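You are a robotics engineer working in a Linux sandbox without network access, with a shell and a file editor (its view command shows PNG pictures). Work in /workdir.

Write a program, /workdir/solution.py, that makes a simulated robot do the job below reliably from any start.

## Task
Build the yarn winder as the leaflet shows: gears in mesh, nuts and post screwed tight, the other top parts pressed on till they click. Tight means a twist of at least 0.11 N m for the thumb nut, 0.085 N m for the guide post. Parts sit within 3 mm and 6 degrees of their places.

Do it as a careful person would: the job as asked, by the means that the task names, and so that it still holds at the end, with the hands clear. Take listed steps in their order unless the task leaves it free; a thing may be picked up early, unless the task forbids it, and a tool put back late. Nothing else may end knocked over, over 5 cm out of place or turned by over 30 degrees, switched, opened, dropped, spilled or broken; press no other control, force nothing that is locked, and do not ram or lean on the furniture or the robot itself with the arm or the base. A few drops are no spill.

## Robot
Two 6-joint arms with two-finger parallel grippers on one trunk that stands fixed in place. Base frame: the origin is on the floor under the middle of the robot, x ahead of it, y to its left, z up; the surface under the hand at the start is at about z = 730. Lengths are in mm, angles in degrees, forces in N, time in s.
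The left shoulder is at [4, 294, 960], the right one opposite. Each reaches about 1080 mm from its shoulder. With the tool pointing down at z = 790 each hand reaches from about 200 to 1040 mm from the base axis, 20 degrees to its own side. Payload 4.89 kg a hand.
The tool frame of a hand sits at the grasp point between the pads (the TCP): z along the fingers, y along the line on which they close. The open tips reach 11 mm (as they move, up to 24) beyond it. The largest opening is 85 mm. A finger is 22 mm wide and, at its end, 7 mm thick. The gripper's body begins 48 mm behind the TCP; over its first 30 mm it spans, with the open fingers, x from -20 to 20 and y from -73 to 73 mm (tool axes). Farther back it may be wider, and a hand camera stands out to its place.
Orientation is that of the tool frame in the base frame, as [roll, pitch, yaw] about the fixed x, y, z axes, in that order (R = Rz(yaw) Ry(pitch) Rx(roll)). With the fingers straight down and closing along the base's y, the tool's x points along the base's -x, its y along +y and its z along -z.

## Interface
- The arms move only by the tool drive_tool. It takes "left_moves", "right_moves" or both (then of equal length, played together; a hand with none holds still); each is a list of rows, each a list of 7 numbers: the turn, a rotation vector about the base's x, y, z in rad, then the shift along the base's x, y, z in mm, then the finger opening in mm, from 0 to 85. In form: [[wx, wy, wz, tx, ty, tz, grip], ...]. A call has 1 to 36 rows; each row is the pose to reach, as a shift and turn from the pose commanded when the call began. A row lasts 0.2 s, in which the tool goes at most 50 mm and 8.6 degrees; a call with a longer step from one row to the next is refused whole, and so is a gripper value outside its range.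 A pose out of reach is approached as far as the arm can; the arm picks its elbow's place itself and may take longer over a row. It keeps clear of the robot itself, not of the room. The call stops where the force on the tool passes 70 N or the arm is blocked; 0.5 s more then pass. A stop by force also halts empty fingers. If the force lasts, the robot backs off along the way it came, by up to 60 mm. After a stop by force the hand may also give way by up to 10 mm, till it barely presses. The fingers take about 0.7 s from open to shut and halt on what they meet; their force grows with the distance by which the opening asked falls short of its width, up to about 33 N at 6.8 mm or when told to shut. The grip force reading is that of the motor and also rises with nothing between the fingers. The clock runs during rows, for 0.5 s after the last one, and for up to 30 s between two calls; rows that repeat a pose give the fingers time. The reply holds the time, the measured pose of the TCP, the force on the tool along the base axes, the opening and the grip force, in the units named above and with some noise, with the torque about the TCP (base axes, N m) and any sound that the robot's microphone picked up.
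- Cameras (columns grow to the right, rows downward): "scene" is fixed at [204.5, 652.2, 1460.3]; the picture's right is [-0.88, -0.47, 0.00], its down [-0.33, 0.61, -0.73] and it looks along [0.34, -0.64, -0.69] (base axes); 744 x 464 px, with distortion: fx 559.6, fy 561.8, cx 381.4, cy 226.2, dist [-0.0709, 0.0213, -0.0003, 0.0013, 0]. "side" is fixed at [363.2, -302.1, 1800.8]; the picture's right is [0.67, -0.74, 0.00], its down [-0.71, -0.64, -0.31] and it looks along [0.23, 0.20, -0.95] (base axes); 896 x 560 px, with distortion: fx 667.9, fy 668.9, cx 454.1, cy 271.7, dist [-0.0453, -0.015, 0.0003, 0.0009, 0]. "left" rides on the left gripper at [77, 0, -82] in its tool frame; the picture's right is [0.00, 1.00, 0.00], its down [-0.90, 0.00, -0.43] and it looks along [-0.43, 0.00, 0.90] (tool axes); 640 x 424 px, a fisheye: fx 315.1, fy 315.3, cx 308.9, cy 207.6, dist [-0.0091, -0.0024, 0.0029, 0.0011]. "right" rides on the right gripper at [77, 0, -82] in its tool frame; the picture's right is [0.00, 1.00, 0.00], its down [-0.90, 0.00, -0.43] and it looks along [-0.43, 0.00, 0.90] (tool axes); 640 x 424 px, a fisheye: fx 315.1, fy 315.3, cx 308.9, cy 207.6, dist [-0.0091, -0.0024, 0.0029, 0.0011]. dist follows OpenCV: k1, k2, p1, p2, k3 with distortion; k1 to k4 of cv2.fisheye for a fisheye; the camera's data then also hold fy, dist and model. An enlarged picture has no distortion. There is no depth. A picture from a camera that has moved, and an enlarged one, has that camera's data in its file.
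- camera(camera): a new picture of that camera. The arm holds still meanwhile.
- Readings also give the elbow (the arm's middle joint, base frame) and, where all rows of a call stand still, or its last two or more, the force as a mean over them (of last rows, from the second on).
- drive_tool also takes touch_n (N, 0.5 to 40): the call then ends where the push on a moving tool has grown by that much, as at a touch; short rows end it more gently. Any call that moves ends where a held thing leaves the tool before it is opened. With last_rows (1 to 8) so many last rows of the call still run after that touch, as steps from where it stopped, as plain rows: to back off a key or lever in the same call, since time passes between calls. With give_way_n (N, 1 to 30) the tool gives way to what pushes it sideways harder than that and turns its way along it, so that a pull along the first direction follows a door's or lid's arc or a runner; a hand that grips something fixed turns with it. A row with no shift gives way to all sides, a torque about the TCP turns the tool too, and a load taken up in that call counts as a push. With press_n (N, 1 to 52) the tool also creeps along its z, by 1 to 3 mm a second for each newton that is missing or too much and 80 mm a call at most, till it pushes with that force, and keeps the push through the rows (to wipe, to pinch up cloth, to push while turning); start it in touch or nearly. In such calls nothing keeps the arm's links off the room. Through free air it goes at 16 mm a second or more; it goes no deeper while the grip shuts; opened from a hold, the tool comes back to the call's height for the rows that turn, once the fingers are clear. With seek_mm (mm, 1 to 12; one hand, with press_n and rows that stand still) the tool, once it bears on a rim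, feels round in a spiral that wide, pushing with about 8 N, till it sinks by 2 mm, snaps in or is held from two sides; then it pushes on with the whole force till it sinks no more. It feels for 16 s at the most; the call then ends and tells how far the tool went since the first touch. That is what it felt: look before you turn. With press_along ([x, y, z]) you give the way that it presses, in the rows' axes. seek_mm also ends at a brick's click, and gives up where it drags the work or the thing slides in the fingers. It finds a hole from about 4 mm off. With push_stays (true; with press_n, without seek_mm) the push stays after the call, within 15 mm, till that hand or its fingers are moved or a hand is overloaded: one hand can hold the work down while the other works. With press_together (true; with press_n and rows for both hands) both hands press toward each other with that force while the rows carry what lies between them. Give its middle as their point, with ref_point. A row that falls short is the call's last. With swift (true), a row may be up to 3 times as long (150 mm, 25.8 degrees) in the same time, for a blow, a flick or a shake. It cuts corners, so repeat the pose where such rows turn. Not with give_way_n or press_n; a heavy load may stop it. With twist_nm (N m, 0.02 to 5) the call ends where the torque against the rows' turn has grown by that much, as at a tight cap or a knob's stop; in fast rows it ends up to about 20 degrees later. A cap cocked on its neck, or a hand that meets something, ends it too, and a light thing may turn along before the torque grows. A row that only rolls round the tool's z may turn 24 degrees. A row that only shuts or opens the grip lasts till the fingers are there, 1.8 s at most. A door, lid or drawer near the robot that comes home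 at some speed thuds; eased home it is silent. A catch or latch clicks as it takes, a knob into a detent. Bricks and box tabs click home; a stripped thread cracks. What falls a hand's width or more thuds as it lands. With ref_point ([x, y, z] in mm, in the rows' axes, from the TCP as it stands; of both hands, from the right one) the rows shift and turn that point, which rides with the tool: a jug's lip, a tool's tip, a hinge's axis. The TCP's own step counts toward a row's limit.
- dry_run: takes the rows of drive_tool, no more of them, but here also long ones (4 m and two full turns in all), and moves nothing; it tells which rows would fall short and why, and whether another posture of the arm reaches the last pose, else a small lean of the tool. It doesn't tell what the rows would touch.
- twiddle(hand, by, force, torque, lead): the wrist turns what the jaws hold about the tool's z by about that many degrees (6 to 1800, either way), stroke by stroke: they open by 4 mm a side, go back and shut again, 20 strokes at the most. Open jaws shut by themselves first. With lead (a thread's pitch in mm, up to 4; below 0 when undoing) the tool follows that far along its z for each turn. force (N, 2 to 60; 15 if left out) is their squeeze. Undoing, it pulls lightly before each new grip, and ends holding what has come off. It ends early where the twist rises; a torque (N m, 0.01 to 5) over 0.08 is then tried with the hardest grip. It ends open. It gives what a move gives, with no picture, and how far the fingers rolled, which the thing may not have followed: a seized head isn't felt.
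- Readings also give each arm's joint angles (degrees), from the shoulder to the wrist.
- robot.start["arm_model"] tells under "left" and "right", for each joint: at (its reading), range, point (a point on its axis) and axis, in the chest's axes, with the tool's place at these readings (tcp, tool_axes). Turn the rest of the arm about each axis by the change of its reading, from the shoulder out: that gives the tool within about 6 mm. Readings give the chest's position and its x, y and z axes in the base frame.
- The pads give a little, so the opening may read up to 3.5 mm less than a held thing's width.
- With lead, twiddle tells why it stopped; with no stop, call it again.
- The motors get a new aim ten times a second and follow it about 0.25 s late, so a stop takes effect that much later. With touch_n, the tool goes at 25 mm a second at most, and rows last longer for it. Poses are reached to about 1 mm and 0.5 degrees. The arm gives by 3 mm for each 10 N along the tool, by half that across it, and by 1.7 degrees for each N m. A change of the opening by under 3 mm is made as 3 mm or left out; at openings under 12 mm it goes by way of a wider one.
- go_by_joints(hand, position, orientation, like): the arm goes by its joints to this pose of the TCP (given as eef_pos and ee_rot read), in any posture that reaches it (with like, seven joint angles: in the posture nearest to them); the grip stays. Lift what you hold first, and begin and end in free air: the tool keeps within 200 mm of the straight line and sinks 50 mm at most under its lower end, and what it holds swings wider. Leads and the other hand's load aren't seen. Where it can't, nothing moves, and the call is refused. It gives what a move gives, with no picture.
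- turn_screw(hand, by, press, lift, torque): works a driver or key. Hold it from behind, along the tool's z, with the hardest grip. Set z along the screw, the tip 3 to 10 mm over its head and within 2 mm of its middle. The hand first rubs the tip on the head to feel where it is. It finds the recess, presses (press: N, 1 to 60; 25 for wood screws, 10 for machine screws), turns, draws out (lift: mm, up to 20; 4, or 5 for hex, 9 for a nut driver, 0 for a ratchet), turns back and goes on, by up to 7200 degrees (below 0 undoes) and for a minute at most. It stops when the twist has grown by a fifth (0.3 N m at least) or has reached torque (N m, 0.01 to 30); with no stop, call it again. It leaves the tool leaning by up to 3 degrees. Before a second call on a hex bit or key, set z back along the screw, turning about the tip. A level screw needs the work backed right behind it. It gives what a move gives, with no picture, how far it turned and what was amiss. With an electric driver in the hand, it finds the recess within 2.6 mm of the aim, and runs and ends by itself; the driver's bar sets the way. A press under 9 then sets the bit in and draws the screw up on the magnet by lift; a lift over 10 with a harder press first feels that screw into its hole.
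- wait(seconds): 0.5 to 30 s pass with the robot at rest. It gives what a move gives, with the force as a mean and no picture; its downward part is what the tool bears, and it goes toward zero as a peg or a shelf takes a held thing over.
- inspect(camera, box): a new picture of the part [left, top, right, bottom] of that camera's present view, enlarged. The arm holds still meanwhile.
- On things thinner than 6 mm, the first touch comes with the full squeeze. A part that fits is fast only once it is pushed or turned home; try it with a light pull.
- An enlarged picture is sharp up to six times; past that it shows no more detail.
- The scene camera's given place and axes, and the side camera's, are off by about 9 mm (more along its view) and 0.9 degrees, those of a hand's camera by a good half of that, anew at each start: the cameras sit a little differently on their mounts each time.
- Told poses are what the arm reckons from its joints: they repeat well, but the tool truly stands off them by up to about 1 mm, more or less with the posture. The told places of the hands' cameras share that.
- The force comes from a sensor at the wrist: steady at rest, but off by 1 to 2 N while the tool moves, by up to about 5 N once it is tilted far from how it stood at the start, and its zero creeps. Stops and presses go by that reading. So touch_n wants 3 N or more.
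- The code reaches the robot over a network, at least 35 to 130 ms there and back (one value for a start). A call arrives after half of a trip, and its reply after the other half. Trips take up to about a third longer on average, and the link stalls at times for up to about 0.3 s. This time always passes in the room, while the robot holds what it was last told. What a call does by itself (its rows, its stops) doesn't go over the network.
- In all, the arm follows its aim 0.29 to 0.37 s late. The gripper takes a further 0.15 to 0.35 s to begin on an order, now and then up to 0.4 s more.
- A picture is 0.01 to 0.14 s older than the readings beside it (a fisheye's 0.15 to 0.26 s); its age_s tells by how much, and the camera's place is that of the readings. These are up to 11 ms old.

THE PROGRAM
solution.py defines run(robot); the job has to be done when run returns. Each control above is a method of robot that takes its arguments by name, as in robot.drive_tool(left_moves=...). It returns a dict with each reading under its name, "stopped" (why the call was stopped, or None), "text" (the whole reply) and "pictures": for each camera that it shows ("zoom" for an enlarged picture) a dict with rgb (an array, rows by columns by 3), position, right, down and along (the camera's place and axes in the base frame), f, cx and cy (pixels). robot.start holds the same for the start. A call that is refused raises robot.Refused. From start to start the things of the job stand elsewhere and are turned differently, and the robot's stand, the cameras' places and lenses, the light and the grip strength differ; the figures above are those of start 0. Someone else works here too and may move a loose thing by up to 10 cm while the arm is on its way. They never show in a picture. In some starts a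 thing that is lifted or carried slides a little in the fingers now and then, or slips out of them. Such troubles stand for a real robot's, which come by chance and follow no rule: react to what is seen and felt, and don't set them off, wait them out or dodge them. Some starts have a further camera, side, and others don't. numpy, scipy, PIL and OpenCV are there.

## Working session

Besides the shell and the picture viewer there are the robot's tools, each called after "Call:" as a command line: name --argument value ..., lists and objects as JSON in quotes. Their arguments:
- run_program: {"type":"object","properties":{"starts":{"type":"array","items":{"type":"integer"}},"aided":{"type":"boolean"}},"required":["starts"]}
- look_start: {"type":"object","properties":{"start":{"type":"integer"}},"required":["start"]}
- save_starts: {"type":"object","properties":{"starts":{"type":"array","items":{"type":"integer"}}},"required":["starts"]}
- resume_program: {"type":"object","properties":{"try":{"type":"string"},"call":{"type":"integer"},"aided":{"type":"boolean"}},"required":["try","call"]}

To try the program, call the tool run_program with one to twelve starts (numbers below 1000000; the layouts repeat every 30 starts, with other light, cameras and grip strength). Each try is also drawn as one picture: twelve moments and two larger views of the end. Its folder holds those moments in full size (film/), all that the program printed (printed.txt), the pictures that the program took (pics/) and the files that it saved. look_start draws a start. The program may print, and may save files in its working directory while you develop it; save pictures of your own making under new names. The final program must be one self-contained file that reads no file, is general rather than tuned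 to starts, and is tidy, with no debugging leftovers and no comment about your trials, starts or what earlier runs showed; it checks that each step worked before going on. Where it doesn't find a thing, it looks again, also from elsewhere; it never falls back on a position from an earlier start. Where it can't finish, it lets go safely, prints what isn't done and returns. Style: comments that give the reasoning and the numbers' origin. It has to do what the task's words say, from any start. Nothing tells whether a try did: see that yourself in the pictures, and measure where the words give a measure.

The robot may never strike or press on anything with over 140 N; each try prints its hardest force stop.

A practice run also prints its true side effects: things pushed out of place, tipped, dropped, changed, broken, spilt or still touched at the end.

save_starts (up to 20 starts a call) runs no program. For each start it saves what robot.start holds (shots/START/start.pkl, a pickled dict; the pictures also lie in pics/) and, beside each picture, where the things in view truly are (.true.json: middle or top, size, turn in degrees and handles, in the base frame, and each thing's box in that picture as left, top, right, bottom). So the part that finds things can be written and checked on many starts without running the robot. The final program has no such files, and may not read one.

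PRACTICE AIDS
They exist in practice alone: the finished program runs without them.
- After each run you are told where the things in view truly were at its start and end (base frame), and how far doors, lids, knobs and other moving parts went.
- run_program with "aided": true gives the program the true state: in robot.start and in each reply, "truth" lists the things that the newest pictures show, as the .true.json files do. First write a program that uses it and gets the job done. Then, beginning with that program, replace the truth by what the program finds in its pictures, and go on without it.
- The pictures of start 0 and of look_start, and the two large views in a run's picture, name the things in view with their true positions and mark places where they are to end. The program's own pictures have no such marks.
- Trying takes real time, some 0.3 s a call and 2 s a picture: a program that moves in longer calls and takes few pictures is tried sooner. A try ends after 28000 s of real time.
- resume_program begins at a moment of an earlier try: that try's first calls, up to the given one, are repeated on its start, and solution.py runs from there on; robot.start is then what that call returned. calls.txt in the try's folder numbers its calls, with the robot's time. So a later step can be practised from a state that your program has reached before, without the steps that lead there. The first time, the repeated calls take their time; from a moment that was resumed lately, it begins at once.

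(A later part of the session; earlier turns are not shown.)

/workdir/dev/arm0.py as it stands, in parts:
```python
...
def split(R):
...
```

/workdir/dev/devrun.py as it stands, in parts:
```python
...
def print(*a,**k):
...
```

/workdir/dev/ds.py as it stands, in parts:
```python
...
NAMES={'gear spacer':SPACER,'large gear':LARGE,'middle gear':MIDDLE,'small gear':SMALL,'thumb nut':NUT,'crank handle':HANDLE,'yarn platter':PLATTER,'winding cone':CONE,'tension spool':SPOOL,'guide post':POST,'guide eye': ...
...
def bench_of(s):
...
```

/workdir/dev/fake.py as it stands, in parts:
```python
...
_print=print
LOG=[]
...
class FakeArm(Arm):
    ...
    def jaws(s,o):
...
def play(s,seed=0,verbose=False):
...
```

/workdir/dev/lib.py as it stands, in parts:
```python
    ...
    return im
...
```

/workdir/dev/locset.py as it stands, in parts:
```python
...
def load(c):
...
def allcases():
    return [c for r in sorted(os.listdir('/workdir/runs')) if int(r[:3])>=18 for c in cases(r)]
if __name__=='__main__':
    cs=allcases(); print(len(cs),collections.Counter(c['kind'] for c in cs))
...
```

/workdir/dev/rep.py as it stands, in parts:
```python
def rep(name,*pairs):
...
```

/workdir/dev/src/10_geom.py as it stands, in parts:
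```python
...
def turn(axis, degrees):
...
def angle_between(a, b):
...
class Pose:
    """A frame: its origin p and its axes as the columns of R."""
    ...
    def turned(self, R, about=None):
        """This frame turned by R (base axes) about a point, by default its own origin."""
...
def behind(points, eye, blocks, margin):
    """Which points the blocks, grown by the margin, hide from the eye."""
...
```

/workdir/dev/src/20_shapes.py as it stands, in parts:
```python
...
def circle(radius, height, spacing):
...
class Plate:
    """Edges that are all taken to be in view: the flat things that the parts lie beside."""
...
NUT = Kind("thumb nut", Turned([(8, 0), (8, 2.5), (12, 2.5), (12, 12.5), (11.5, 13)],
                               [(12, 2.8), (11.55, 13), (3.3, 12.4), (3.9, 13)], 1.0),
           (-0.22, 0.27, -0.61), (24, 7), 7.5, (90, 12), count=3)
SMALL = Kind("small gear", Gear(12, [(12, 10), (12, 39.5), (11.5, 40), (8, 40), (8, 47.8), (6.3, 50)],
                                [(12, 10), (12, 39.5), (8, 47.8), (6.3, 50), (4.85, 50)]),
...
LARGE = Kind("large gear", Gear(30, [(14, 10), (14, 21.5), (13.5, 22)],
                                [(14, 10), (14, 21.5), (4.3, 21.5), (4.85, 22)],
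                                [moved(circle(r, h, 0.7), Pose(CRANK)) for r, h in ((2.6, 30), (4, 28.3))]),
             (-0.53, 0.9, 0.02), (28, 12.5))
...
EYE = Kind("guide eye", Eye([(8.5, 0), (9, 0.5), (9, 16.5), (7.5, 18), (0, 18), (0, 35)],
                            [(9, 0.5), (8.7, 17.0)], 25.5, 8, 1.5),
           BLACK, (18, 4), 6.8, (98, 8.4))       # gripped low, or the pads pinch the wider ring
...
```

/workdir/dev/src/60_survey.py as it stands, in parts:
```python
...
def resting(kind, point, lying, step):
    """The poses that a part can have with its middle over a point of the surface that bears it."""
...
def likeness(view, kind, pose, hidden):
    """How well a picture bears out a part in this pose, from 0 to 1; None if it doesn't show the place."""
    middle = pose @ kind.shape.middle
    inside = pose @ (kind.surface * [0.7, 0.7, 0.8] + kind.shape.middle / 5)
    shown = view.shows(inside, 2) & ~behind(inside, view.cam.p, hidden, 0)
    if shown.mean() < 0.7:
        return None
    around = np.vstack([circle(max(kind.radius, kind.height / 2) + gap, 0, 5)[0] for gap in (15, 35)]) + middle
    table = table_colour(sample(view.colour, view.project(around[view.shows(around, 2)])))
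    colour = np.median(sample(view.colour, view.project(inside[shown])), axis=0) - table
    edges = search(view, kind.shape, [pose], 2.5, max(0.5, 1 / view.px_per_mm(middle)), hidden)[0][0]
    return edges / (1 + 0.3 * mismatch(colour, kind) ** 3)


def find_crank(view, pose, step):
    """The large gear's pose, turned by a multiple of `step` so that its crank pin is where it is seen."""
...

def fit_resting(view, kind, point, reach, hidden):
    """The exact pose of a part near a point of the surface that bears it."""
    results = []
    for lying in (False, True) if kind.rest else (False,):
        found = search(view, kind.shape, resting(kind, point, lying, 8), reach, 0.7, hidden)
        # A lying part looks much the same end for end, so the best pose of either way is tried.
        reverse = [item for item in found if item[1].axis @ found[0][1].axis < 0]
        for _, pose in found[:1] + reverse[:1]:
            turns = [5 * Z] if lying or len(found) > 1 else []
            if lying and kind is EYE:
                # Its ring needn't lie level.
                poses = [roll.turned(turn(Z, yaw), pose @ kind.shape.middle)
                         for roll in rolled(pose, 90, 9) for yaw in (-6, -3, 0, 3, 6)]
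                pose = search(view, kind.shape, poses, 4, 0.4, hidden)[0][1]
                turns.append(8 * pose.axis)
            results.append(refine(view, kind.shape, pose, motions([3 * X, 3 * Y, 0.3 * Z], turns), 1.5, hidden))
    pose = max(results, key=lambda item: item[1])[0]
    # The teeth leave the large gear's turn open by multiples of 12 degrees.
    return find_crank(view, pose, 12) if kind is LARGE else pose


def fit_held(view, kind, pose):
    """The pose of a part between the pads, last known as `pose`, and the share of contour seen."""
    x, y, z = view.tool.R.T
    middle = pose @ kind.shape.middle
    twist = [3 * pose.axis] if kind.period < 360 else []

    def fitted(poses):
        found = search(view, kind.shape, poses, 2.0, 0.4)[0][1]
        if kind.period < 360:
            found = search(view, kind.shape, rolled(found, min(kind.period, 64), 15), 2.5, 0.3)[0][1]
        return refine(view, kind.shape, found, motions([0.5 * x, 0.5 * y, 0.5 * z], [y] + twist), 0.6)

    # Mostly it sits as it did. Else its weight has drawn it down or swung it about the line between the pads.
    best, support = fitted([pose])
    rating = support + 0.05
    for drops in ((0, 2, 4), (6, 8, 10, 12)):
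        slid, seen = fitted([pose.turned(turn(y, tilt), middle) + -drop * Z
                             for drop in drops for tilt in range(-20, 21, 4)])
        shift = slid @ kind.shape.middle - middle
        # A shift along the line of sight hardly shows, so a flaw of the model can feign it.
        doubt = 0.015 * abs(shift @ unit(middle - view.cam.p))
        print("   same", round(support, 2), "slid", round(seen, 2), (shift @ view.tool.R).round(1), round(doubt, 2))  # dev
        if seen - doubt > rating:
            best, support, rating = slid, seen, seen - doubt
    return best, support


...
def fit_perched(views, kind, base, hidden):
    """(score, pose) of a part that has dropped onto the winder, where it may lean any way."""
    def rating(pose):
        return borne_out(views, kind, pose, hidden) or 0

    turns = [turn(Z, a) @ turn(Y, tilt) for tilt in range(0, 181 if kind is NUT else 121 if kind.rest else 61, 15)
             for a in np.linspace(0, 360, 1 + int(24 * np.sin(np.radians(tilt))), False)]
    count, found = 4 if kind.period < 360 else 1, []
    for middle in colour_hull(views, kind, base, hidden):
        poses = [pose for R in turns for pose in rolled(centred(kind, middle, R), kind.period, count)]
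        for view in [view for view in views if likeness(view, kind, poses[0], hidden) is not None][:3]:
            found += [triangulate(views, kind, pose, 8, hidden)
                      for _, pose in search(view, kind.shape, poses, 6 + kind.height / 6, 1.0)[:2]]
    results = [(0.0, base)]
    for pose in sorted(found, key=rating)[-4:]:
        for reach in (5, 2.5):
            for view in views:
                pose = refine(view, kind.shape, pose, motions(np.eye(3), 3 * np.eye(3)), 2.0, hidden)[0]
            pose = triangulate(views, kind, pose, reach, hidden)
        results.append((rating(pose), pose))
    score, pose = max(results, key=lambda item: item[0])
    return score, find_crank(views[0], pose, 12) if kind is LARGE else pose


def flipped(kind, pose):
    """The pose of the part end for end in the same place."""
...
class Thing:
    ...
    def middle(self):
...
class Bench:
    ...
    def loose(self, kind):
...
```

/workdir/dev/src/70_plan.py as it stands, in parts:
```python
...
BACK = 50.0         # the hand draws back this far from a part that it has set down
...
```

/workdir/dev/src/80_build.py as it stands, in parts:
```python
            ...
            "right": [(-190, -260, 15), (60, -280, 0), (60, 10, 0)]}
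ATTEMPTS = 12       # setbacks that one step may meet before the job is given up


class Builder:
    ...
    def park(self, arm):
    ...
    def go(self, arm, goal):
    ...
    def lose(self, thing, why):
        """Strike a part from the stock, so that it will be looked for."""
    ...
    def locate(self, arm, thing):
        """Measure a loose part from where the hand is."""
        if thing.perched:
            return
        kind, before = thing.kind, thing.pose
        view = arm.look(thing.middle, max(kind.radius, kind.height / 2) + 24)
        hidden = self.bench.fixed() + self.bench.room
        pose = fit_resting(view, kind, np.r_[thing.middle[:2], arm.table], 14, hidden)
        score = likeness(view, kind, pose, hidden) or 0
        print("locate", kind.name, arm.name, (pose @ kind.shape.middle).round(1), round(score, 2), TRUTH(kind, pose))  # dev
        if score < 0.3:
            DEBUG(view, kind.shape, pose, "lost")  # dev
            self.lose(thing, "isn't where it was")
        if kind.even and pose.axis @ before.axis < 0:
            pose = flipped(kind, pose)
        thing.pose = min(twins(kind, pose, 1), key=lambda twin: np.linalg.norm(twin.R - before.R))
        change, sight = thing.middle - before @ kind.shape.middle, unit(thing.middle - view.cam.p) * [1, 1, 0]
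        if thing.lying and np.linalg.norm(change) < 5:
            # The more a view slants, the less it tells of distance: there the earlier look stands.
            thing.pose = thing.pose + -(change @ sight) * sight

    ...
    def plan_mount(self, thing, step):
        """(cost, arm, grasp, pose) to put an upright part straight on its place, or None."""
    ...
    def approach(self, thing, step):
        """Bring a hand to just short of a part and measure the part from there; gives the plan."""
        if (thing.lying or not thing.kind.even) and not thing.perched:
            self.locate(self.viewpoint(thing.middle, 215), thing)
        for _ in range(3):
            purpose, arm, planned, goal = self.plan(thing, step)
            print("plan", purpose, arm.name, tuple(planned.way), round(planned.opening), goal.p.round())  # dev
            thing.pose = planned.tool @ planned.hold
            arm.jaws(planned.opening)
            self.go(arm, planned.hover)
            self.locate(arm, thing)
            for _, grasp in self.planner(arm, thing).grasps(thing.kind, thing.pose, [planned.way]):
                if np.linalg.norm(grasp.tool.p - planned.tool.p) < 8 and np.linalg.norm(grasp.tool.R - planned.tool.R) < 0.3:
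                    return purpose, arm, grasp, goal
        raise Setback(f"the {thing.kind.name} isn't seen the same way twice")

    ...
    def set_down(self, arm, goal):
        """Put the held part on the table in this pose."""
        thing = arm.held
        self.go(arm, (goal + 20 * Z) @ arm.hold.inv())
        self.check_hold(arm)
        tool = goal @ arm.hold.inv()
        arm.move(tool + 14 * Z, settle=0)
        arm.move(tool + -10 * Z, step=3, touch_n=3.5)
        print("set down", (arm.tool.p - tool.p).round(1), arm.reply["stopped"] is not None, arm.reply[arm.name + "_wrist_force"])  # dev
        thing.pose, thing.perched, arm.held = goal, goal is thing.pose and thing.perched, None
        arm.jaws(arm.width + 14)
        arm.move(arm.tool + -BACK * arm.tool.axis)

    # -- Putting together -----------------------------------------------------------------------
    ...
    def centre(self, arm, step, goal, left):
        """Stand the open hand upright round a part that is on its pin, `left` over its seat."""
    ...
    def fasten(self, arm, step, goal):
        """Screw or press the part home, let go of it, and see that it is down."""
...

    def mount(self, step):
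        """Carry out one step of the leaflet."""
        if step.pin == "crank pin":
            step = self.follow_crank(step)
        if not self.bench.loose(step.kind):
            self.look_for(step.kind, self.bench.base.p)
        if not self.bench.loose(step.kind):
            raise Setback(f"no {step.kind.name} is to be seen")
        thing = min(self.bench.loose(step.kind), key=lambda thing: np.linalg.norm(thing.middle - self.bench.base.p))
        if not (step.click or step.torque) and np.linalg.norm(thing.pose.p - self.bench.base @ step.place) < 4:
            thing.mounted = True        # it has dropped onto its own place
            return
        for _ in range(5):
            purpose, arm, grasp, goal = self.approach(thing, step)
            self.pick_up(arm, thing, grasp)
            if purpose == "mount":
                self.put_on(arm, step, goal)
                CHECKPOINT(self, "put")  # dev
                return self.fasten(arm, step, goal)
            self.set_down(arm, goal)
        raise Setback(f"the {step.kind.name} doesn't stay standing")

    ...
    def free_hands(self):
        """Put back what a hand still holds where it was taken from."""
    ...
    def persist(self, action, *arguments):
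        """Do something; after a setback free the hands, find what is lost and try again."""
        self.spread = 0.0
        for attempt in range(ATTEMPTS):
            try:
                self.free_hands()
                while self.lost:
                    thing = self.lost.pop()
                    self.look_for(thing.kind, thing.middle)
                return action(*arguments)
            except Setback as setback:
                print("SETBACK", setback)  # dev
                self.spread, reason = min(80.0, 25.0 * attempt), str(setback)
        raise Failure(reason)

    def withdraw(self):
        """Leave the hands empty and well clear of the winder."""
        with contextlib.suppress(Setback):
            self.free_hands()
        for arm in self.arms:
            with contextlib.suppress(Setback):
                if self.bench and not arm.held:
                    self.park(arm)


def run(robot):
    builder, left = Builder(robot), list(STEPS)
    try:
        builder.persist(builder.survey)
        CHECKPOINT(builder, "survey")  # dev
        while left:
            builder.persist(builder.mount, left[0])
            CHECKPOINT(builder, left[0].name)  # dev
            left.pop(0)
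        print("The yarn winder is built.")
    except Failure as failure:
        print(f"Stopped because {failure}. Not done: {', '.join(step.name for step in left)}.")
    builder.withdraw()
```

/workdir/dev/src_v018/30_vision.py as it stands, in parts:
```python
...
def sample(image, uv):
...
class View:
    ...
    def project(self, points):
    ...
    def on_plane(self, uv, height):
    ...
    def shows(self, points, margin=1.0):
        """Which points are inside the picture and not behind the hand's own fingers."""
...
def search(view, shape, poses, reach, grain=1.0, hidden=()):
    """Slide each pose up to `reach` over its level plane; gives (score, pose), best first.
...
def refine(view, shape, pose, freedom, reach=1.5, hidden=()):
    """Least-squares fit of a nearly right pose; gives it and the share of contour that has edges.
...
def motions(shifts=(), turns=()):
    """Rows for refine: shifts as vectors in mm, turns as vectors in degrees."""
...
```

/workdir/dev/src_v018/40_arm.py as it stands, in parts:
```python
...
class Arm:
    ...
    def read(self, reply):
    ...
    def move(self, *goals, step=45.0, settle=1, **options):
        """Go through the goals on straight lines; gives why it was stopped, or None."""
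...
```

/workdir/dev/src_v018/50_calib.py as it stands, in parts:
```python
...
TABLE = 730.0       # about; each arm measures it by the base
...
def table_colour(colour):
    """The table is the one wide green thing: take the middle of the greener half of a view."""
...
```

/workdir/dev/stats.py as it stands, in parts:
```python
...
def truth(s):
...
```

View /tmp/o.png

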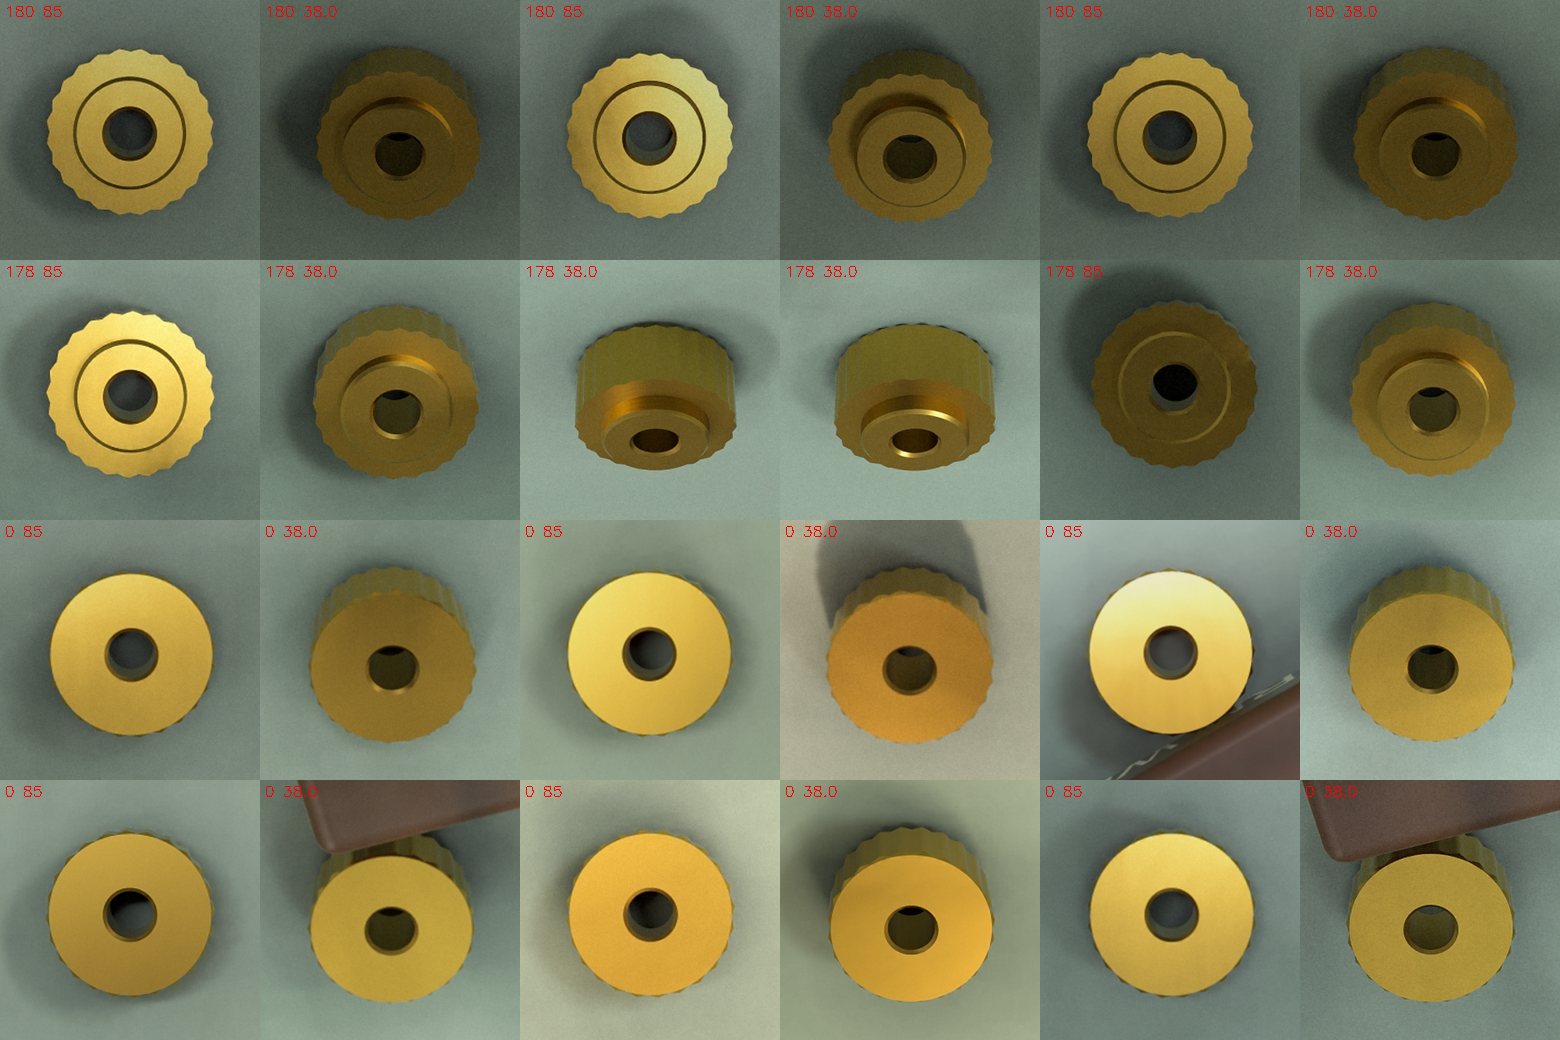

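```bash
cd /workdir && cat > /tmp/v.py <<'EOF'
__name__='x'
exec(open('/workdir/dev/locset.py').read())
cs,rs=pickle.load(open('/tmp/loct.pkl','rb'))
sel=[(c,r) for c,r in zip(cs,rs) if c['kind']=='thumb nut']
D=[(c,load(c),Pose(r[0][1],r[0][2])) for c,r in sel]
for rad,reach,grain in ((7.8,1,.2),(7.6,1.2,.3),(8,1.2,.3),(8.2,1.2,.4),(8.4,1.5,.5),(7.4,1.5,.4)):
    C=Plate([circle(rad,13,0.7)]); o={0:[],1:[]}
    for c,(view,kind,table,hidden),pose in D:
        o[c['tilt']>150].append(search(view,C,[pose],reach,grain,hidden)[0][0])
    print(rad,reach,grain,'up max',np.sort(o[0])[-4:].round(2),'inv',np.array(o[1]).round(2))
EOF
python3 /tmp/v.py
```

```text
7.8 1 0.2 up max [0.11 0.12 0.12 0.12] inv [0.76 0.4  0.74 0.5  0.74 0.45 0.35 0.76 0.49 0.42 0.42 0.4  0.46 0.49
 0.45 0.78 0.48 0.45 0.49]
7.6 1.2 0.3 up max [0.09 0.1  0.1  0.11] inv [0.69 0.47 0.72 0.52 0.69 0.47 0.36 0.72 0.5  0.5  0.45 0.39 0.47 0.51
 0.5  0.74 0.5  0.4  0.47]
8 1.2 0.3 up max [0.09 0.09 0.1  0.1 ] inv [0.77 0.43 0.73 0.51 0.71 0.48 0.35 0.73 0.53 0.42 0.42 0.44 0.49 0.47
 0.46 0.71 0.48 0.45 0.49]
8.2 1.2 0.4 up max [0.09 0.09 0.1  0.15] inv [0.76 0.39 0.73 0.45 0.7  0.42 0.32 0.71 0.46 0.42 0.38 0.39 0.42 0.45
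 0.46 0.76 0.44 0.4  0.4 ]
8.4 1.5 0.5 up max [0.21 0.22 0.25 0.25] inv [0.72 0.38 0.7  0.46 0.67 0.37 0.31 0.68 0.4  0.47 0.47 0.34 0.39 0.45
 0.45 0.73 0.42 0.33 0.39]
7.4 1.5 0.4 up max [0.1  0.1  0.13 0.18] inv [0.75 0.45 0.7  0.5  0.69 0.42 0.34 0.71 0.42 0.52 0.48 0.33 0.44 0.49
 0.5  0.75 0.4  0.33 0.45]
```

```bash
cd /workdir && cat dev/rep.py && python3 - <<'EOF'
exec(open('/workdir/dev/rep.py').read())
rep('20_shapes.py',
"""[(12, 2.8), (11.55, 13), (3.3, 12.4), (3.9, 13)], 1.0),
           (-0.22, 0.27, -0.61), (24, 7), 7.5, (90, 12), count=3)
""",
"""[(7.8, 0), (12, 2.8), (11.55, 13), (3.3, 12.4), (3.9, 13)], 1.0),
           (-0.22, 0.27, -0.61), (24, 7), 7.5, (90, 12), count=3)
COLLAR = Plate([circle(7.8, 13, 0.7)])          # shows on top of a nut that stands on its head
""")
rep('60_survey.py',
("    around = np.vstack([circle(max(kind.radius","    colour = np.median(sample(view.colour, view.project(inside"),
"""    # The table's colour is taken close by, where it has the same light, but clear of the winder.
    for gaps in ((15, 35), (80, 130)):
        around = np.vstack([circle(max(kind.radius, kind.height / 2) + gap, 0, 5)[0] for gap in gaps]) + middle
        around = view.on_plane(view.project(around), TABLE)
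        around = around[view.shows(around, 2) & ~behind(around, view.cam.p, hidden, 0)]
        if len(around) > 15:
            break
    else:
        return None
    table = table_colour(sample(view.colour, view.project(around)))
""",
("def fit_resting(","def fit_held("),
'''def fit_resting(view, kind, point, reach, hidden):
    """(score, exact pose) of a part near a point of the surface that bears it."""
    freedom, results = [3 * X, 3 * Y, 0.3 * Z], []
    for lying in (False, True) if kind.rest else (False,):
        found = search(view, kind.shape, resting(kind, point, lying, 8), reach, 0.7, hidden)
        # A lying part looks much the same end for end, so the best pose of either way is tried.
        reverse = [item for item in found if item[1].axis @ found[0][1].axis < 0]
        for _, pose in found[:1] + reverse[:1]:
            turns = [5 * Z] if lying or len(found) > 1 else []
            if lying and kind is EYE:
                # Its ring needn't lie level.
                poses = [roll.turned(turn(Z, yaw), pose @ kind.shape.middle)
                         for roll in rolled(pose, 90, 9) for yaw in (-6, -3, 0, 3, 6)]
                pose = search(view, kind.shape, poses, 4, 0.4, hidden)[0][1]
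                turns.append(8 * pose.axis)
            # A nut's plain top scores up to 0.12 here, its collar from 0.35 on.
            if not lying and kind is NUT and search(view, COLLAR, [pose], 1.2, 0.3, hidden)[0][0] > 0.23:
                pose = flipped(kind, pose)
            pose, support = refine(view, kind.shape, pose, motions(freedom, turns), 1.5, hidden)
            score = likeness(view, kind, pose, hidden)
            results.append((support, support if score is None else score, pose))
    _, score, pose = max(results, key=lambda item: item[0] + item[1])
    # The teeth leave the large gear's turn open by multiples of 12 degrees.
    return score, find_crank(view, pose, 12) if kind is LARGE else pose


''')
print(open('/workdir/dev/src/60_survey.py').read()[-13000:-12000])
EOF
grep -n "def likeness" -A22 dev/src/60_survey.py; grep -n "class Plate" dev/src/20_shapes.py; grep -n "^NUT" dev/src/20_shapes.py
```

```text
def rep(name,*pairs):
    p='/workdir/dev/src/'+name
    s=open(p).read()
    for a,b in zip(pairs[::2],pairs[1::2]):
        if isinstance(a,tuple):
            i=s.index(a[0]); j=s.index(a[1],i) if a[1] else len(s); s=s[:i]+b+s[j:]
        else:
            assert a in s,('missing',a); assert s.count(a)==1,('many',a); s=s.replace(a,b)
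    open(p,'w').write(s)
alse,):
        found = search(view, kind.shape, resting(kind, point, lying, 8), reach, 0.7, hidden)
        # A lying part looks much the same end for end, so the best pose of either way is tried.
        reverse = [item for item in found if item[1].axis @ found[0][1].axis < 0]
        for _, pose in found[:1] + reverse[:1]:
            turns = [5 * Z] if lying or len(found) > 1 else []
            if lying and kind is EYE:
                # Its ring needn't lie level.
                poses = [roll.turned(turn(Z, yaw), pose @ kind.shape.middle)
                         for roll in rolled(pose, 90, 9) for yaw in (-6, -3, 0, 3, 6)]
                pose = search(view, kind.shape, poses, 4, 0.4, hidden)[0][1]
                turns.append(8 * pose.axis)
            # A nut's plain top scores up to 0.12 here, its collar from 0.35 on.
            if not lying and kind is NUT and search(view, COLLAR, [pose], 1.2, 0.3, hidden)[0][0] > 0.23:
                pose = flipped(kind, pose)
          
119:def likeness(view, kind, pose, hidden):
120-    """How well a picture bears out a part in this pose, from 0 to 1; None if it doesn't show the place."""
121-    middle = pose @ kind.shape.middle
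122-    inside = pose @ (kind.surface * [0.7, 0.7, 0.8] + kind.shape.middle / 5)
123-    shown = view.shows(inside, 2) & ~behind(inside, view.cam.p, hidden, 0)
124-    if shown.mean() < 0.7:
125-        return None
126-    # The table's colour is taken close by, where it has the same light, but clear of the winder.
127-    for gaps in ((15, 35), (80, 130)):
128-        around = np.vstack([circle(max(kind.radius, kind.height / 2) + gap, 0, 5)[0] for gap in gaps]) + middle
129-        around = view.on_plane(view.project(around), TABLE)
130-        around = around[view.shows(around, 2) & ~behind(around, view.cam.p, hidden, 0)]
131-        if len(around) > 15:
132-            break
133-    else:
134-        return None
135-    table = table_colour(sample(view.colour, view.project(around)))
136-    colour = np.median(sample(view.colour, view.project(inside[shown])), axis=0) - table
137-    edges = search(view, kind.shape, [pose], 2.5, max(0.5, 1 / view.px_per_mm(middle)), hidden)[0][0]
138-    return edges / (1 + 0.3 * mismatch(colour, kind) ** 3)
139-
140-
141-def find_crank(view, pose, step):
107:class Plate:
157:NUT = Kind("thumb nut", Turned([(8, 0), (8, 2.5), (12, 2.5), (12, 12.5), (11.5, 13)],
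```

```bash
cd /workdir && python3 - <<'EOF'
exec(open('/workdir/dev/rep.py').read())
rep('60_survey.py',
"""        for view in [view for view in views if likeness(view, kind, poses[0], hidden) is not None][:3]:""",
"""        for view in [view for view in views if likeness(view, kind, poses[0], hidden) is not None][:3]:""",
"""    return score, find_crank(views[0], pose, 12) if kind is LARGE else pose""",
"""    return score, find_crank(views[0], pose, 12) if kind is LARGE and score else pose""")
rep('80_build.py',
"""        pose = fit_resting(view, kind, np.r_[thing.middle[:2], arm.table], 14, hidden)
        score = likeness(view, kind, pose, hidden) or 0
""",
"""        score, pose = fit_resting(view, kind, np.r_[thing.middle[:2], arm.table], 14, hidden)
""",
"""            thing.pose = planned.tool @ planned.hold
            arm.jaws(planned.opening)
            self.go(arm, planned.hover)
            self.locate(arm, thing)
            for _, grasp in""",
"""            thing.pose = expected = planned.tool @ planned.hold
            arm.jaws(planned.opening)
            self.go(arm, planned.hover)
            self.locate(arm, thing)
            if angle_between(thing.pose.axis, expected.axis) > 20:
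                continue
            for _, grasp in""",
"""        if not (step.click or step.torque) and np.linalg.norm(thing.pose.p - self.bench.base @ step.place) < 4:
            thing.mounted = True        # it has dropped onto its own place
            return
""",
"""        offset = thing.middle - self.bench.base @ (step.place + step.kind.shape.middle)
        if np.linalg.norm(offset[:2]) < 3:
            # It has dropped onto its own pin.
            if step.torque:
                return self.screw_in_place(thing, step)
            if not step.click and offset[2] < 4:
                thing.mounted = True
                return
""",
"""    def mount(self, step):""",
'''    def screw_in_place(self, thing, step):
        """Tighten a part that has dropped onto its thread, which doesn't let it be lifted off again."""
        thing.pose = self.bench.base @ Pose(step.place + step.rest * Z)
        plan = self.plan_mount(thing, step)
        if plan is None:
            self.lose(thing, "can't be taken where it lies")
        _, arm, grasp, goal = plan
        arm.jaws(grasp.opening)
        self.go(arm, grasp.hover)
        self.centre(arm, step, goal, step.rest)
        arm.held = thing
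        self.fasten(arm, step, goal)

    def mount(self, step):''',
"""            except Setback as setback:
                print("SETBACK", setback)  # dev
""",
"""            except (Setback, *UNREADABLE) as setback:
                print("SETBACK", setback)  # dev
                if not isinstance(setback, Setback): print("SETBACK", __import__("traceback").format_exc())  # dev
""",
("    def withdraw(self):","def run("),
'''    def withdraw(self):
        """Leave the hands empty and well clear of the winder."""
        with contextlib.suppress(Setback, *UNREADABLE):
            self.free_hands()
        for arm in self.arms:
            with contextlib.suppress(Setback):
                if arm.held:
                    # With no way back to its place, the part is lowered till something bears it.
                    arm.move(Pose([*arm.tool.p[:2], arm.table], arm.tool.R), step=4, touch_n=4)
                    self.release(arm)
                if self.bench:
                    self.park(arm)


''',
"""        thing.pose, thing.perched, arm.held = goal, goal is thing.pose and thing.perched, None
        arm.jaws(arm.width + 14)
        arm.move(arm.tool + -BACK * arm.tool.axis)
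""",
"""        thing.pose, thing.perched = goal, goal is thing.pose and thing.perched
        self.release(arm)

    def release(self, arm):
        arm.held = None
        arm.jaws(arm.width + 14)
        arm.move(arm.tool + -BACK * arm.tool.axis)
""",
"""ATTEMPTS = 12       # setbacks that one step may meet before the job is given up
""",
"""ATTEMPTS = 12       # setbacks that one step may meet before the job is given up
UNREADABLE = ValueError, IndexError, cv2.error      # what a fit raises if a picture shows too little
""")
EOF
cat dev/ds.py | head -50; cat dev/fake.py | head -80
```

```text
exec(open('/workdir/dev/lib.py').read())
def load(s,run='007'):
    d=pickle.load(open(f'/workdir/runs/{run}_start{s}/data.pkl','rb'))
    mounts={t[1]:(Pose(t[2],t[3]),Pose(t[4],t[5])) for t in d if t[0]=='mount'}
    views=[(t[0],t[1],View(t[2],Pose(t[3],t[4]),mounts[t[1]][0],t[5])) for t in d if t[0]!='mount']
    return mounts,views
import re,ast
NAMES={'gear spacer':SPACER,'large gear':LARGE,'middle gear':MIDDLE,'small gear':SMALL,'thumb nut':NUT,'crank handle':HANDLE,'yarn platter':PLATTER,'winding cone':CONE,'tension spool':SPOOL,'guide post':POST,'guide eye':EYE}
sys.path.insert(0,'/workdir/dev'); from stats import truth
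def bench_of(s):
    m,vs=load(s); base=m['left'][1]
    sv=[v for t,a,v in vs if t=='survey']
    lf=find_leaflet(sv[-1],base)
    hid=[block(base,[*BASE_LOW,-20],[*BASE_HIGH,0]),block(lf@BOARD,[0,-210,0],[3,210,303]),block(lf,[0,-210,0],[193,210,3])]
    b=Bench(base,lf,table_edge(sv,base,-Y,hid),table_edge(sv,base,-X,hid))
    b.note_strangers(b.take_stock(sv)); return b,sv,[k for k in KINDS if b.missing(k)]
def plan_view(b,sz=0.4):
    im=np.full((int(1000*sz),int(1600*sz),3),255,np.uint8)
    def px(p): return np.stack([(850-p[...,1])*sz,(1250-p[...,0])*sz],-1)
    def box(row,col):
        c=np.array(list(itertools.product((-1,1),repeat=3)))*row[12:15]@row[3:12].reshape(3,3).T+row[:3]
        cv2.polylines(im,[cv2.convexHull(px(c).astype(np.int32))],True,col)
    for r in b.room+b.winder: box(r,(0,0,0))
    for r in b.strangers: box(r,(255,0,0) if r[14]>100 else (255,150,0))
    for t in b.things:
        for r in t.blocks(): box(r,(0,0,255))
    return im
exec(open('/workdir/dev/ds.py').read())
import time,collections
def DEBUG(*a): pass
def CHECKPOINT(*a): pass
def TRUTH(*a): return ''
_print=print
LOG=[]
def print(*a): LOG.append(' '.join(map(str,a)))
class FakeArm(Arm):
    def __init__(s,name):
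        s.name,s.side=name,1 if name=='left' else -1
        s.mount=CAMERA; s.park=Pose([380,400*s.side,1080],DOWN); s.asked=s.opening=85.; s.held=s.hold=None; s.tool=s.park
        s.reply=collections.defaultdict(lambda:None); s.calls=0; s.sounds=['snap']; s.path=0
    def drive(s,poses,**o):
        s.calls+=1; s.tool=poses[-1]
        if not s.held: s.opening=s.asked
        return s.reply
    def jaws(s,o):
        s.asked=o; s.opening=o; s.calls+=1
    def shut_on(s,w): s.asked=w-9; s.opening=s.width=w; s.calls+=1; return True
class Sim(Builder):
    def __init__(s,bench):
        s.arms=[FakeArm('left'),FakeArm('right')]; s.bench=bench; s.lost=[]; s.spread=0; s.chance=np.random.default_rng(0)
        for a in s.arms: a.base=bench.base
    def locate(s,arm,thing): pass
    def check_hold(s,arm,*a): return True
    def screw(s,*a): return True
    def press(s,arm,f): return not (arm.held and arm.held.kind is SPOOL and not arm.held.tried)
    def push(s,*a): return False
    def seen_height(s,*a): return 0
    def follow_crank(s,step): return step
    def lose(s,thing,why): raise Setback(why)
def layout(s,seed=0):
    """truth layout s; seed>0 re-turns parts and permutes stand offset"""
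    rng=np.random.default_rng(seed*100+s)
    T=truth(s); kit=[t for t in T if t['name'] in NAMES]
    bob=min([t['centre'] for t in T if 'bobbin' in t['name']],key=lambda c:c[0]+c[1],default=None)
    base=BASES[s] if s in BASES else np.array([bob[0]+65,bob[1]-513])
    base=Pose([*base,750])
    lf=[t for t in T if t['name']=='yarn winder leaflet']
    if s in LEAF: leaflet=LEAF[s]
    elif lf: leaflet=Pose([lf[0]['centre'][0]-96.5,lf[0]['centre'][1],730],turn(Z,lf[0]['yaw']+90))
    else:
        rel=np.array([t['centre'] for t in kit])[:,:2]-base.p[:2]
        opts=[(x,y) for y in (50,20,80,0,104) for x in (190,202,230,300) if not ((rel[:,0]>x-35)&(abs(rel[:,1]-y)<245)).any()]
        leaflet=base@Pose([*min(opts,key=lambda o:o[0]),-20])
    b=Bench(base,leaflet,528,396)
    for t in kit:
        k=NAMES[t['name']]; yaw=t['yaw'] if not seed else rng.uniform(-180,180)
        if t['tilt']>45: R=turn(Z,yaw)@turn(Y,k.rest[0]); p=np.r_[t['centre'][:2],730+k.rest[1]]
        else: R=turn(Z,yaw); p=np.r_[t['centre'][:2],730+k.height/2]
        th=Thing(k,Pose(p-R@k.shape.middle,R))
        for _ in range(300):
            if clearance(th.balls(),b.obstacles())>0.5: break
            th.pose=th.pose.turned(turn(Z,rng.uniform(0,360)),p)
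        b.things.append(th)
    for t in T:
        if t['name'] not in NAMES and t['name']!='yarn winder leaflet':
            c=t['centre']; b.strangers.append(block(Pose([c[0],c[1],738],turn(Z,t['yaw'])),[-t['size'][0]/2,-t['size'][1]/2,-8],[t['size'][0]/2,t['size'][1]/2,max(35,t['size'][2])]))
    return b
import os
if not os.path.exists('/workdir/dev/bases.pkl'):
    B,L={},{}
    for s in range(12):
        m,vs=load(s); B[s]=m['left'][1].p[:2]; l=find_leaflet([v for t,a,v in vs if t=='survey'][-1],m['left'][1]); L[s]=(l.p,l.R)
    pickle.dump((B,L),open('/workdir/dev/bases.pkl','wb'))
BASES,LEAF=pickle.load(open('/workdir/dev/bases.pkl','rb')); LEAF={s:Pose(*v) for s,v in LEAF.items()}
def play(s,seed=0,verbose=False):
    b=Sim(layout(s,seed)); LOG.clear(); t=time.process_time(); fails=[]
    for step in STEPS:
        if not any(t.kind is step.kind and not t.mounted for t in b.bench.things): fails.append('absent '+step.name); continue
        try:
            try: b.mount(step)
            except Setback as e:
                if 'take hold' not in str(e): raise
                b.free_hands(); b.mount(step)
        except Setback as e:
            th=[t for t in b.bench.things if t.kind is step.kind and not t.mounted]; th=min(th,key=lambda t:np.linalg.norm(t.middle-b.bench.base.p))
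            fails.append(f"{step.name}: {e} rel {(th.middle-b.bench.base.p)[:2].round()} abs {th.middle[:2].round()} dir {heading(th.pose.axis):.0f}")
            th.pose=step.poses(b.bench.base)[0]; th.mounted=True
```

```bash
cd /workdir && sed -n 80,120p dev/fake.py; cat > dev/reg.py <<'EOF'
# offline regression: survey on datasets 0-11, locate set
__name__='x'
exec(open('/workdir/dev/ds.py').read()); load_s=load
_b=open('/workdir/dev/ds.py').read()
exec(open('/workdir/dev/locset.py').read().split('\n',1)[1].replace('def load(','def loadc('))
cv2.setNumThreads(1)
def surv(s):
    b,sv,miss=bench_of(s); T=[t for t in truth(s) if t['name'] in NAMES]; bad=[]
    for th in b.things:
        ts=[t for t in T if NAMES[t['name']] is th.kind]
        d=min([np.linalg.norm(np.array(t['centre'][:2])-th.middle[:2]) for t in ts],default=-1)
        if d>9: bad.append((th.kind.name,round(d)))
    return s,[k.name for k in miss],bad,len(b.strangers)
def loc(c):
    view,kind,table,hidden=loadc(c)
    sc,pose=fit_resting(view,kind,np.r_[c['true'][:2] if np.linalg.norm((c['true']-c['mid'])[:2])<12 else c['mid'][:2],table],14,hidden)
    t=angle_between(pose.axis,Z); e=abs(t-c['tilt'])
    if kind.even: e=min(e,abs(180-t-c['tilt']))
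    d=np.linalg.norm((pose@kind.shape.middle-c['true'])[:2])
    return (c['run'],c['call'],c['kind'],round(float(sc),2),c['tilt'],round(t),round(d,1)) if e>20 or sc<0.33 or (d>3 and kind is NUT) else None
import __main__
for f in (surv,loc): setattr(__main__,f.__name__,f); f.__module__='__main__'
from multiprocessing import Pool
with Pool(2) as p:
    if 's' in sys.argv[1]:
        for r in p.map(surv,range(12),1): print(r)
    if 'l' in sys.argv[1]:
        for r in p.map(loc,allcases(),4):
            if r: print(r)
EOF
time OMP_NUM_THREADS=1 python3 dev/reg.py sl
```

```text
            th.pose=step.poses(b.bench.base)[0]; th.mounted=True
            for a in b.arms: a.held=None; a.tool=a.park
    shifts=sum('plan shift' in l for l in LOG)
    _print(s,seed,'calls',sum(a.calls for a in b.arms),'shifts',shifts,'cpu',round(time.process_time()-t),fails,flush=True)
    if verbose: _print('\n'.join(LOG))
    return b
if __name__=='__main__':
    for seed in eval(sys.argv[2]):
        for s in eval(sys.argv[1]): play(s,seed,len(sys.argv)>3)
(0, [], [], 16)
(1, [], [], 16)
(2, [], [], 16)
(3, [], [], 16)
(4, [], [], 15)
(5, [], [], 17)
(6, [], [], 16)
(7, [], [], 16)
(8, [], [('guide eye', 12)], 14)
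(9, [], [], 16)
(10, [], [], 15)
(11, [], [], 16)
('018_start6', 111, 'spacer', 0.03, 0, 90, np.float64(64.7))
('019_start8', 353, 'middle gear', 0.24, 180, 0, np.float64(1.0))
('019_start8', 377, 'middle gear', 0.25, 180, 0, np.float64(1.6))
('019_start8', 403, 'middle gear', 0.24, 180, 0, np.float64(1.2))
('020_start8', 375, 'thumb nut', 0.32, 178, 180, np.float64(5.9))
('020_start8', 390, 'thumb nut', 0.3, 178, 180, np.float64(2.8))
real	3m2.583s
user	5m28.141s
sys	0m27.513s
```

```bash
cd /workdir && time OMP_NUM_THREADS=1 python3 dev/perch.py $(ls runs/020*/perch*.pkl runs/019*/perch*.pkl) 2>&1 | cut -c1-150
```

```text
019_start10/perch002.pkl spacer 0.74 [ 21.5 -15.7   4.4] 0 truth [([0.3, 0.4, -0.1], 180)] 5.9
019_start10/perch009.pkl spacer 0.71 [ 23.5 -18.    4.9] 1 truth [([-22.7, 33.6, 50.5], 0), ([-1.7, 2.7, -0.5], 180)] 8.4
019_start10/perch010.pkl spacer 0.72 [ 23.3 -17.9   4.4] 1 truth [([-22.6, 33.6, 50.9], 0), ([-1.5, 2.6, -0.1], 180)] 7.9
019_start10/perch011.pkl spacer 0.0 [0. 0. 5.] 0 truth [([0.7, 15.9, 51.3], 0), ([21.8, -15.1, 0.3], 180)] 8.0
019_start10/perch012.pkl spacer 0.74 [ 23.7 -18.    4.2] 1 truth [([-22.9, 33.7, 51.1], 0), ([-1.9, 2.7, 0.1], 180)] 8.2
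019_start10/perch013.pkl spacer 0.0 [0. 0. 5.] 0 truth [([0.7, 15.9, 51.3], 0), ([21.8, -15.1, 0.3], 180)] 8.0
019_start4/perch002.pkl spacer 0.69 [ 27.9 -64.2   4.6] 2 truth [([0.0, -1.0, 0.7], 0)] 6.2
019_start4/perch011.pkl spacer 0.67 [ 27.7 -64.    5.5] 1 truth [([0.2, -1.2, -0.2], 0)] 8.8
019_start4/perch012.pkl spacer 0.7 [ 28.1 -64.1   4.5] 2 truth [([-0.2, -1.0, 0.8], 0)] 7.6
019_start4/perch013.pkl spacer 0.65 [ 28.4 -64.2   4.7] 4 truth [([-0.5, -0.6, -0.1], 0)] 7.8
019_start4/perch014.pkl spacer 0.7 [ 27.9 -64.1   4.3] 2 truth [([0.0, -1.1, 1.0], 0)] 8.7
019_start4/perch015.pkl spacer 0.65 [ 28.3 -64.2   4.9] 6 truth [([-0.4, -0.6, -0.3], 0)] 7.3
019_start5/perch002.pkl spacer 0.59 [-89.8 -69.3 -14.4] 1 truth [([0.3, -0.7, -0.8], 180)] 5.4
019_start5/perch013.pkl small gear 0.39 [111.4 -40.3  -4.3] 110 truth [([1.0, 1.0, -0.0], 107)] 8.8
019_start7/perch005.pkl spacer 0.72 [-22.  -67.8   4. ] 1 truth [([-0.1, 0.1, 1.2], 0)] 5.6
019_start7/perch009.pkl spacer 0.7 [-22.2 -67.7   4.7] 0 truth [([0.1, -0.0, 0.4], 0)] 6.7
019_start7/perch010.pkl spacer 0.71 [-22.2 -67.4   4.5] 2 truth [([0.1, -0.3, 0.6], 0)] 6.4
019_start7/perch011.pkl spacer 0.7 [-22.  -67.7   5.1] 1 truth [([0.1, 0.1, 0.1], 0)] 6.4
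019_start7/perch012.pkl spacer 0.71 [-21.9 -67.8   4.5] 1 truth [([-0.3, 0.1, 0.7], 0)] 6.5
019_start7/perch013.pkl spacer 0.69 [-21.6 -67.9   5.1] 5 truth [([-0.4, 0.3, 0.1], 0)] 7.2
019_start8/perch002.pkl spacer 0.61 [-90.7  94.4 -14.9] 2 truth [([-0.2, -0.2, 0.6], 0)] 7.5
019_start8/perch015.pkl small gear 0.42 [-83.3  77.2  -4.5] 105 truth [([0.2, 1.3, 0.8], 105)] 10.5
019_start8/perch028.pkl middle gear 0.34 [-100.4  -76.4    2.8] 1 truth [([0.4, -0.5, -11.2], 180)] 9.0
019_start8/perch030.pkl middle gear 0.34 [-100.5  -76.2    2.7] 1 truth [([0.5, 0.7, -10.4], 180)] 8.7
019_start8/perch032.pkl middle gear 0.34 [-100.4  -76.3    2.7] 2 truth [([0.4, -0.6, -11.1], 180)] 8.4
019_start9/perch002.pkl spacer 0.74 [   2.8 -101.4    4.4] 1 truth [([-0.0, -0.4, 0.6], 0)] 5.6
019_start9/perch009.pkl spacer 0.73 [   3.  -101.4    4.3] 1 truth [([-0.3, -0.4, 0.6], 0)] 8.0
019_start9/perch010.pkl spacer 0.74 [   2.9 -101.5    4.4] 0 truth [([-0.2, -0.3, 0.5], 0)] 8.0
019_start9/perch011.pkl spacer 0.71 [   3.2 -101.8    4.5] 2 truth [([0.4, 0.2, 1.0], 0)] 8.0
019_start9/perch012.pkl spacer 0.0 [0. 0. 5.] 0 truth [([2.7, -101.8, -0.1], 0)] 8.2
019_start9/perch013.pkl spacer 0.7 [   3.2 -101.5    4.8] 1 truth [([0.4, -0.1, 0.7], 0)] 8.1
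020_start10/perch024.pkl thumb nut 0.47 [93.7 36.3 -8.5] 92 truth [([-0.2, 0.9, -0.5], 90)] 11.4
020_start4/perch013.pkl small gear 0.46 [ 62.4 -59.5  24.9] 0 truth [([-0.4, -0.4, 0.7], 0)] 9.3
020_start4/perch029.pkl thumb nut 0.51 [  0.1 -59.1  45.4] 7 truth [([-0.1, 0.2, 0.2], 0)] 11.2
020_start4/perch031.pkl thumb nut 0.51 [  0.2 -59.   45.1] 8 truth [([-0.1, 0.0, 0.5], 0)] 10.5
020_start5/perch013.pkl small gear 0.47 [23.4 -5.6 24.2] 0 truth [([-0.4, 0.0, 0.5], 0)] 10.2
020_start5/perch022.pkl middle gear 0.53 [-0.1 14.5 20.4] 3 truth [([0.4, 0.8, 1.7], 0)] 8.6
020_start5/perch033.pkl platter 0.56 [-0.4 60.2 59. ] 0 truth [([0.7, 0.2, 2.0], 0)] 10.0
020_start5/perch040.pkl thumb nut 0.58 [ 0.2 60.9 79. ] 4 truth [([0.1, -0.5, 2.1], 0)] 11.5
020_start5/perch044.pkl thumb nut 0.6 [-112.3   32.4  -12.8] 5 truth [([0.6, -0.1, -0.1], 0)] 10.0
020_start5/perch053.pkl guide post 0.5 [-109.6  122.1   -9.7] 92 truth [([-0.1, 1.2, 0.8], 92)] 11.4
020_start5/perch073.pkl tension spool 0.49 [ 35.7 149.2  16.1] 0 truth [([-0.1, -0.8, -0.3], 0)] 10.0
020_start5/perch082.pkl guide eye 0.44 [-51.5 138.1  17.7] 1 truth [([0.7, 0.2, 1.4], 0)] 18.5
020_start5/perch099.pkl crank handle 0.52 [-34.3 -69.6  46.5] 0 truth [([-0.8, 0.2, 0.3], 0)] 9.6
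020_start8/perch005.pkl spacer 0.68 [ 0.2 14.2  5.7] 1 truth [([-0.2, 1.3, 0.3], 0)] 7.9
020_start8/perch020.pkl large gear 0.47 [-50.6 -85.3  13.1] 11 truth [([-1.4, -0.5, 5.4], 10)] 11.3
020_start8/perch030.pkl thumb nut 0.59 [-105.7   -1.6  -14.3] 8 truth [([-0.2, -1.0, 0.8], 180)] 12.4
020_start9/perch002.pkl spacer 0.68 [   7.8 -111.2    4.8] 1 truth [([0.1, -0.7, 0.1], 0)] 6.3
020_start9/perch015.pkl small gear 0.49 [ 55.4 -25.7  24.7] 1 truth [([-0.4, -0.2, 0.2], 0)] 10.5
020_start9/perch028.pkl thumb nut 0.61 [-99.1  89.5 -13.1] 9 truth [([0.6, -0.1, -0.0], 0), ([154.6, 100.8, -0.0], 0)] 11.3
020_start9/perch032.pkl thumb nut 0.61 [ 55.5 191.5 -13.9] 8 truth [([-110.1, -182.1, 20.7], 0), ([0.0, -1.2, 0.7], 0)] 11.0
020_start9/perch036.pkl thumb nut 0.62 [-54.7   9.    6.6] 1 truth [([-0.2, 0.2, -0.8], 0)] 10.1
020_start9/perch053.pkl guide post 0.09 [ -8.6 147.2  20.4] 90 truth [] 9.7
020_start9/perch064.pkl tension spool 0.53 [-77.9 134.7  -4.8] 2 truth [([0.4, -0.4, 0.6], 0)] 10.9
020_start9/perch075.pkl guide eye 0.4 [-71.4 197.9 -11.2] 97 truth [([-0.1, 0.5, 0.0], 98)] 19.3
020_start9/perch086.pkl winding cone 0.18 [ 87.6   3.9 102.5] 93 truth [] 12.7
020_start9/perch098.pkl crank handle 0.08 [ 9.2 91.7 99.4] 21 truth [] 11.6
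real	8m35.569s
user	8m21.320s
sys	0m25.417s
```

```bash
cd /workdir && cat > /tmp/fk.py <<'EOF'
__name__='x'
exec(open('/workdir/dev/fake.py').read())
_layout=layout
def layout(s,seed=0):
    b=_layout(s,seed)
    for t in b.loose(NUT)[:2]: t.pose=flipped(NUT,t.pose)
    return b
for s in eval(sys.argv[1]): play(s,0,False); _print([l for l in LOG if l.startswith('plan')][6:13])
EOF
(OMP_NUM_THREADS=1 python3 /tmp/fk.py "[0,1]" > /tmp/a.txt 2>&1 &); OMP_NUM_THREADS=1 python3 /tmp/fk.py "[2,3]" 2>&1 | cut -c1-700; sleep 5; cut -c1-700 /tmp/a.txt
```

```text
2 0 calls 421 shifts 4 cpu 19 []
['plan mount right (15, 0, 0, False) 40 [670. -32. 760.]', 'plan mount right (45, 0, 0, False) 42 [ 670. -105.  760.]', 'plan lay right (180, 58, 0, False) 38 [500. -51. 742.]', 'plan stand left (180, 58, 0, False) 38 [505. -46. 730.]', 'plan mount left (315, 0, 0, False) 38 [670. -32. 783.]', 'plan shift right (0, 0, 0, False) 38 [505. -86. 743.]', 'plan lay right (300, 58, 0, False) 38 [499. -89. 742.]']
3 0 calls 421 shifts 4 cpu 18 []
['plan mount right (45, 0, 0, False) 42 [ 770. -206.  760.]', 'plan lay right (315, 58, 0, False) 38 [ 598. -107.  742.]', 'plan stand right (180, 58, 0, False) 38 [ 605. -148.  730.]', 'plan mount right (15, 0, 0, False) 38 [ 770. -134.  783.]', 'plan mount right (45, 0, 0, False) 38 [ 770. -206.  783.]', 'plan mount left (345, 0, 0, False) 50 [770. -88. 800.]', 'plan lay left (90, 58, 0, False) 38 [638. 211. 742.]']
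0 0 calls 398 shifts 3 cpu 18 []
['plan mount right (60, 0, 0, False) 40 [620. -32. 760.]', 'plan mount right (45, 0, 0, False) 42 [ 620. -105.  760.]', 'plan lay right (120, 58, 0, False) 38 [450. -50. 742.]', 'plan stand left (180, 58, 0, False) 38 [455. -46. 730.]', 'plan mount left (315, 0, 0, False) 38 [620. -32. 783.]', 'plan lay left (0, 58, 0, False) 38 [450.  78. 742.]', 'plan stand right (180, 58, 0, False) 38 [455.  -6. 730.]']
1 0 calls 417 shifts 4 cpu 18 []
['plan mount right (165, 0, 0, False) 42 [ 671. -105.  760.]', 'plan lay left (90, 58, 0, False) 38 [500. -83. 742.]', 'plan stand right (180, 58, 0, False) 38 [506. -86. 730.]', 'plan mount right (60, 0, 0, False) 38 [671. -32. 783.]', 'plan lay left (90, 58, 0, False) 38 [500. -83. 742.]', 'plan stand right (180, 58, 0, False) 38 [506. -86. 730.]', 'plan mount right (30, 0, 0, False) 38 [ 671. -105.  783.]']
```

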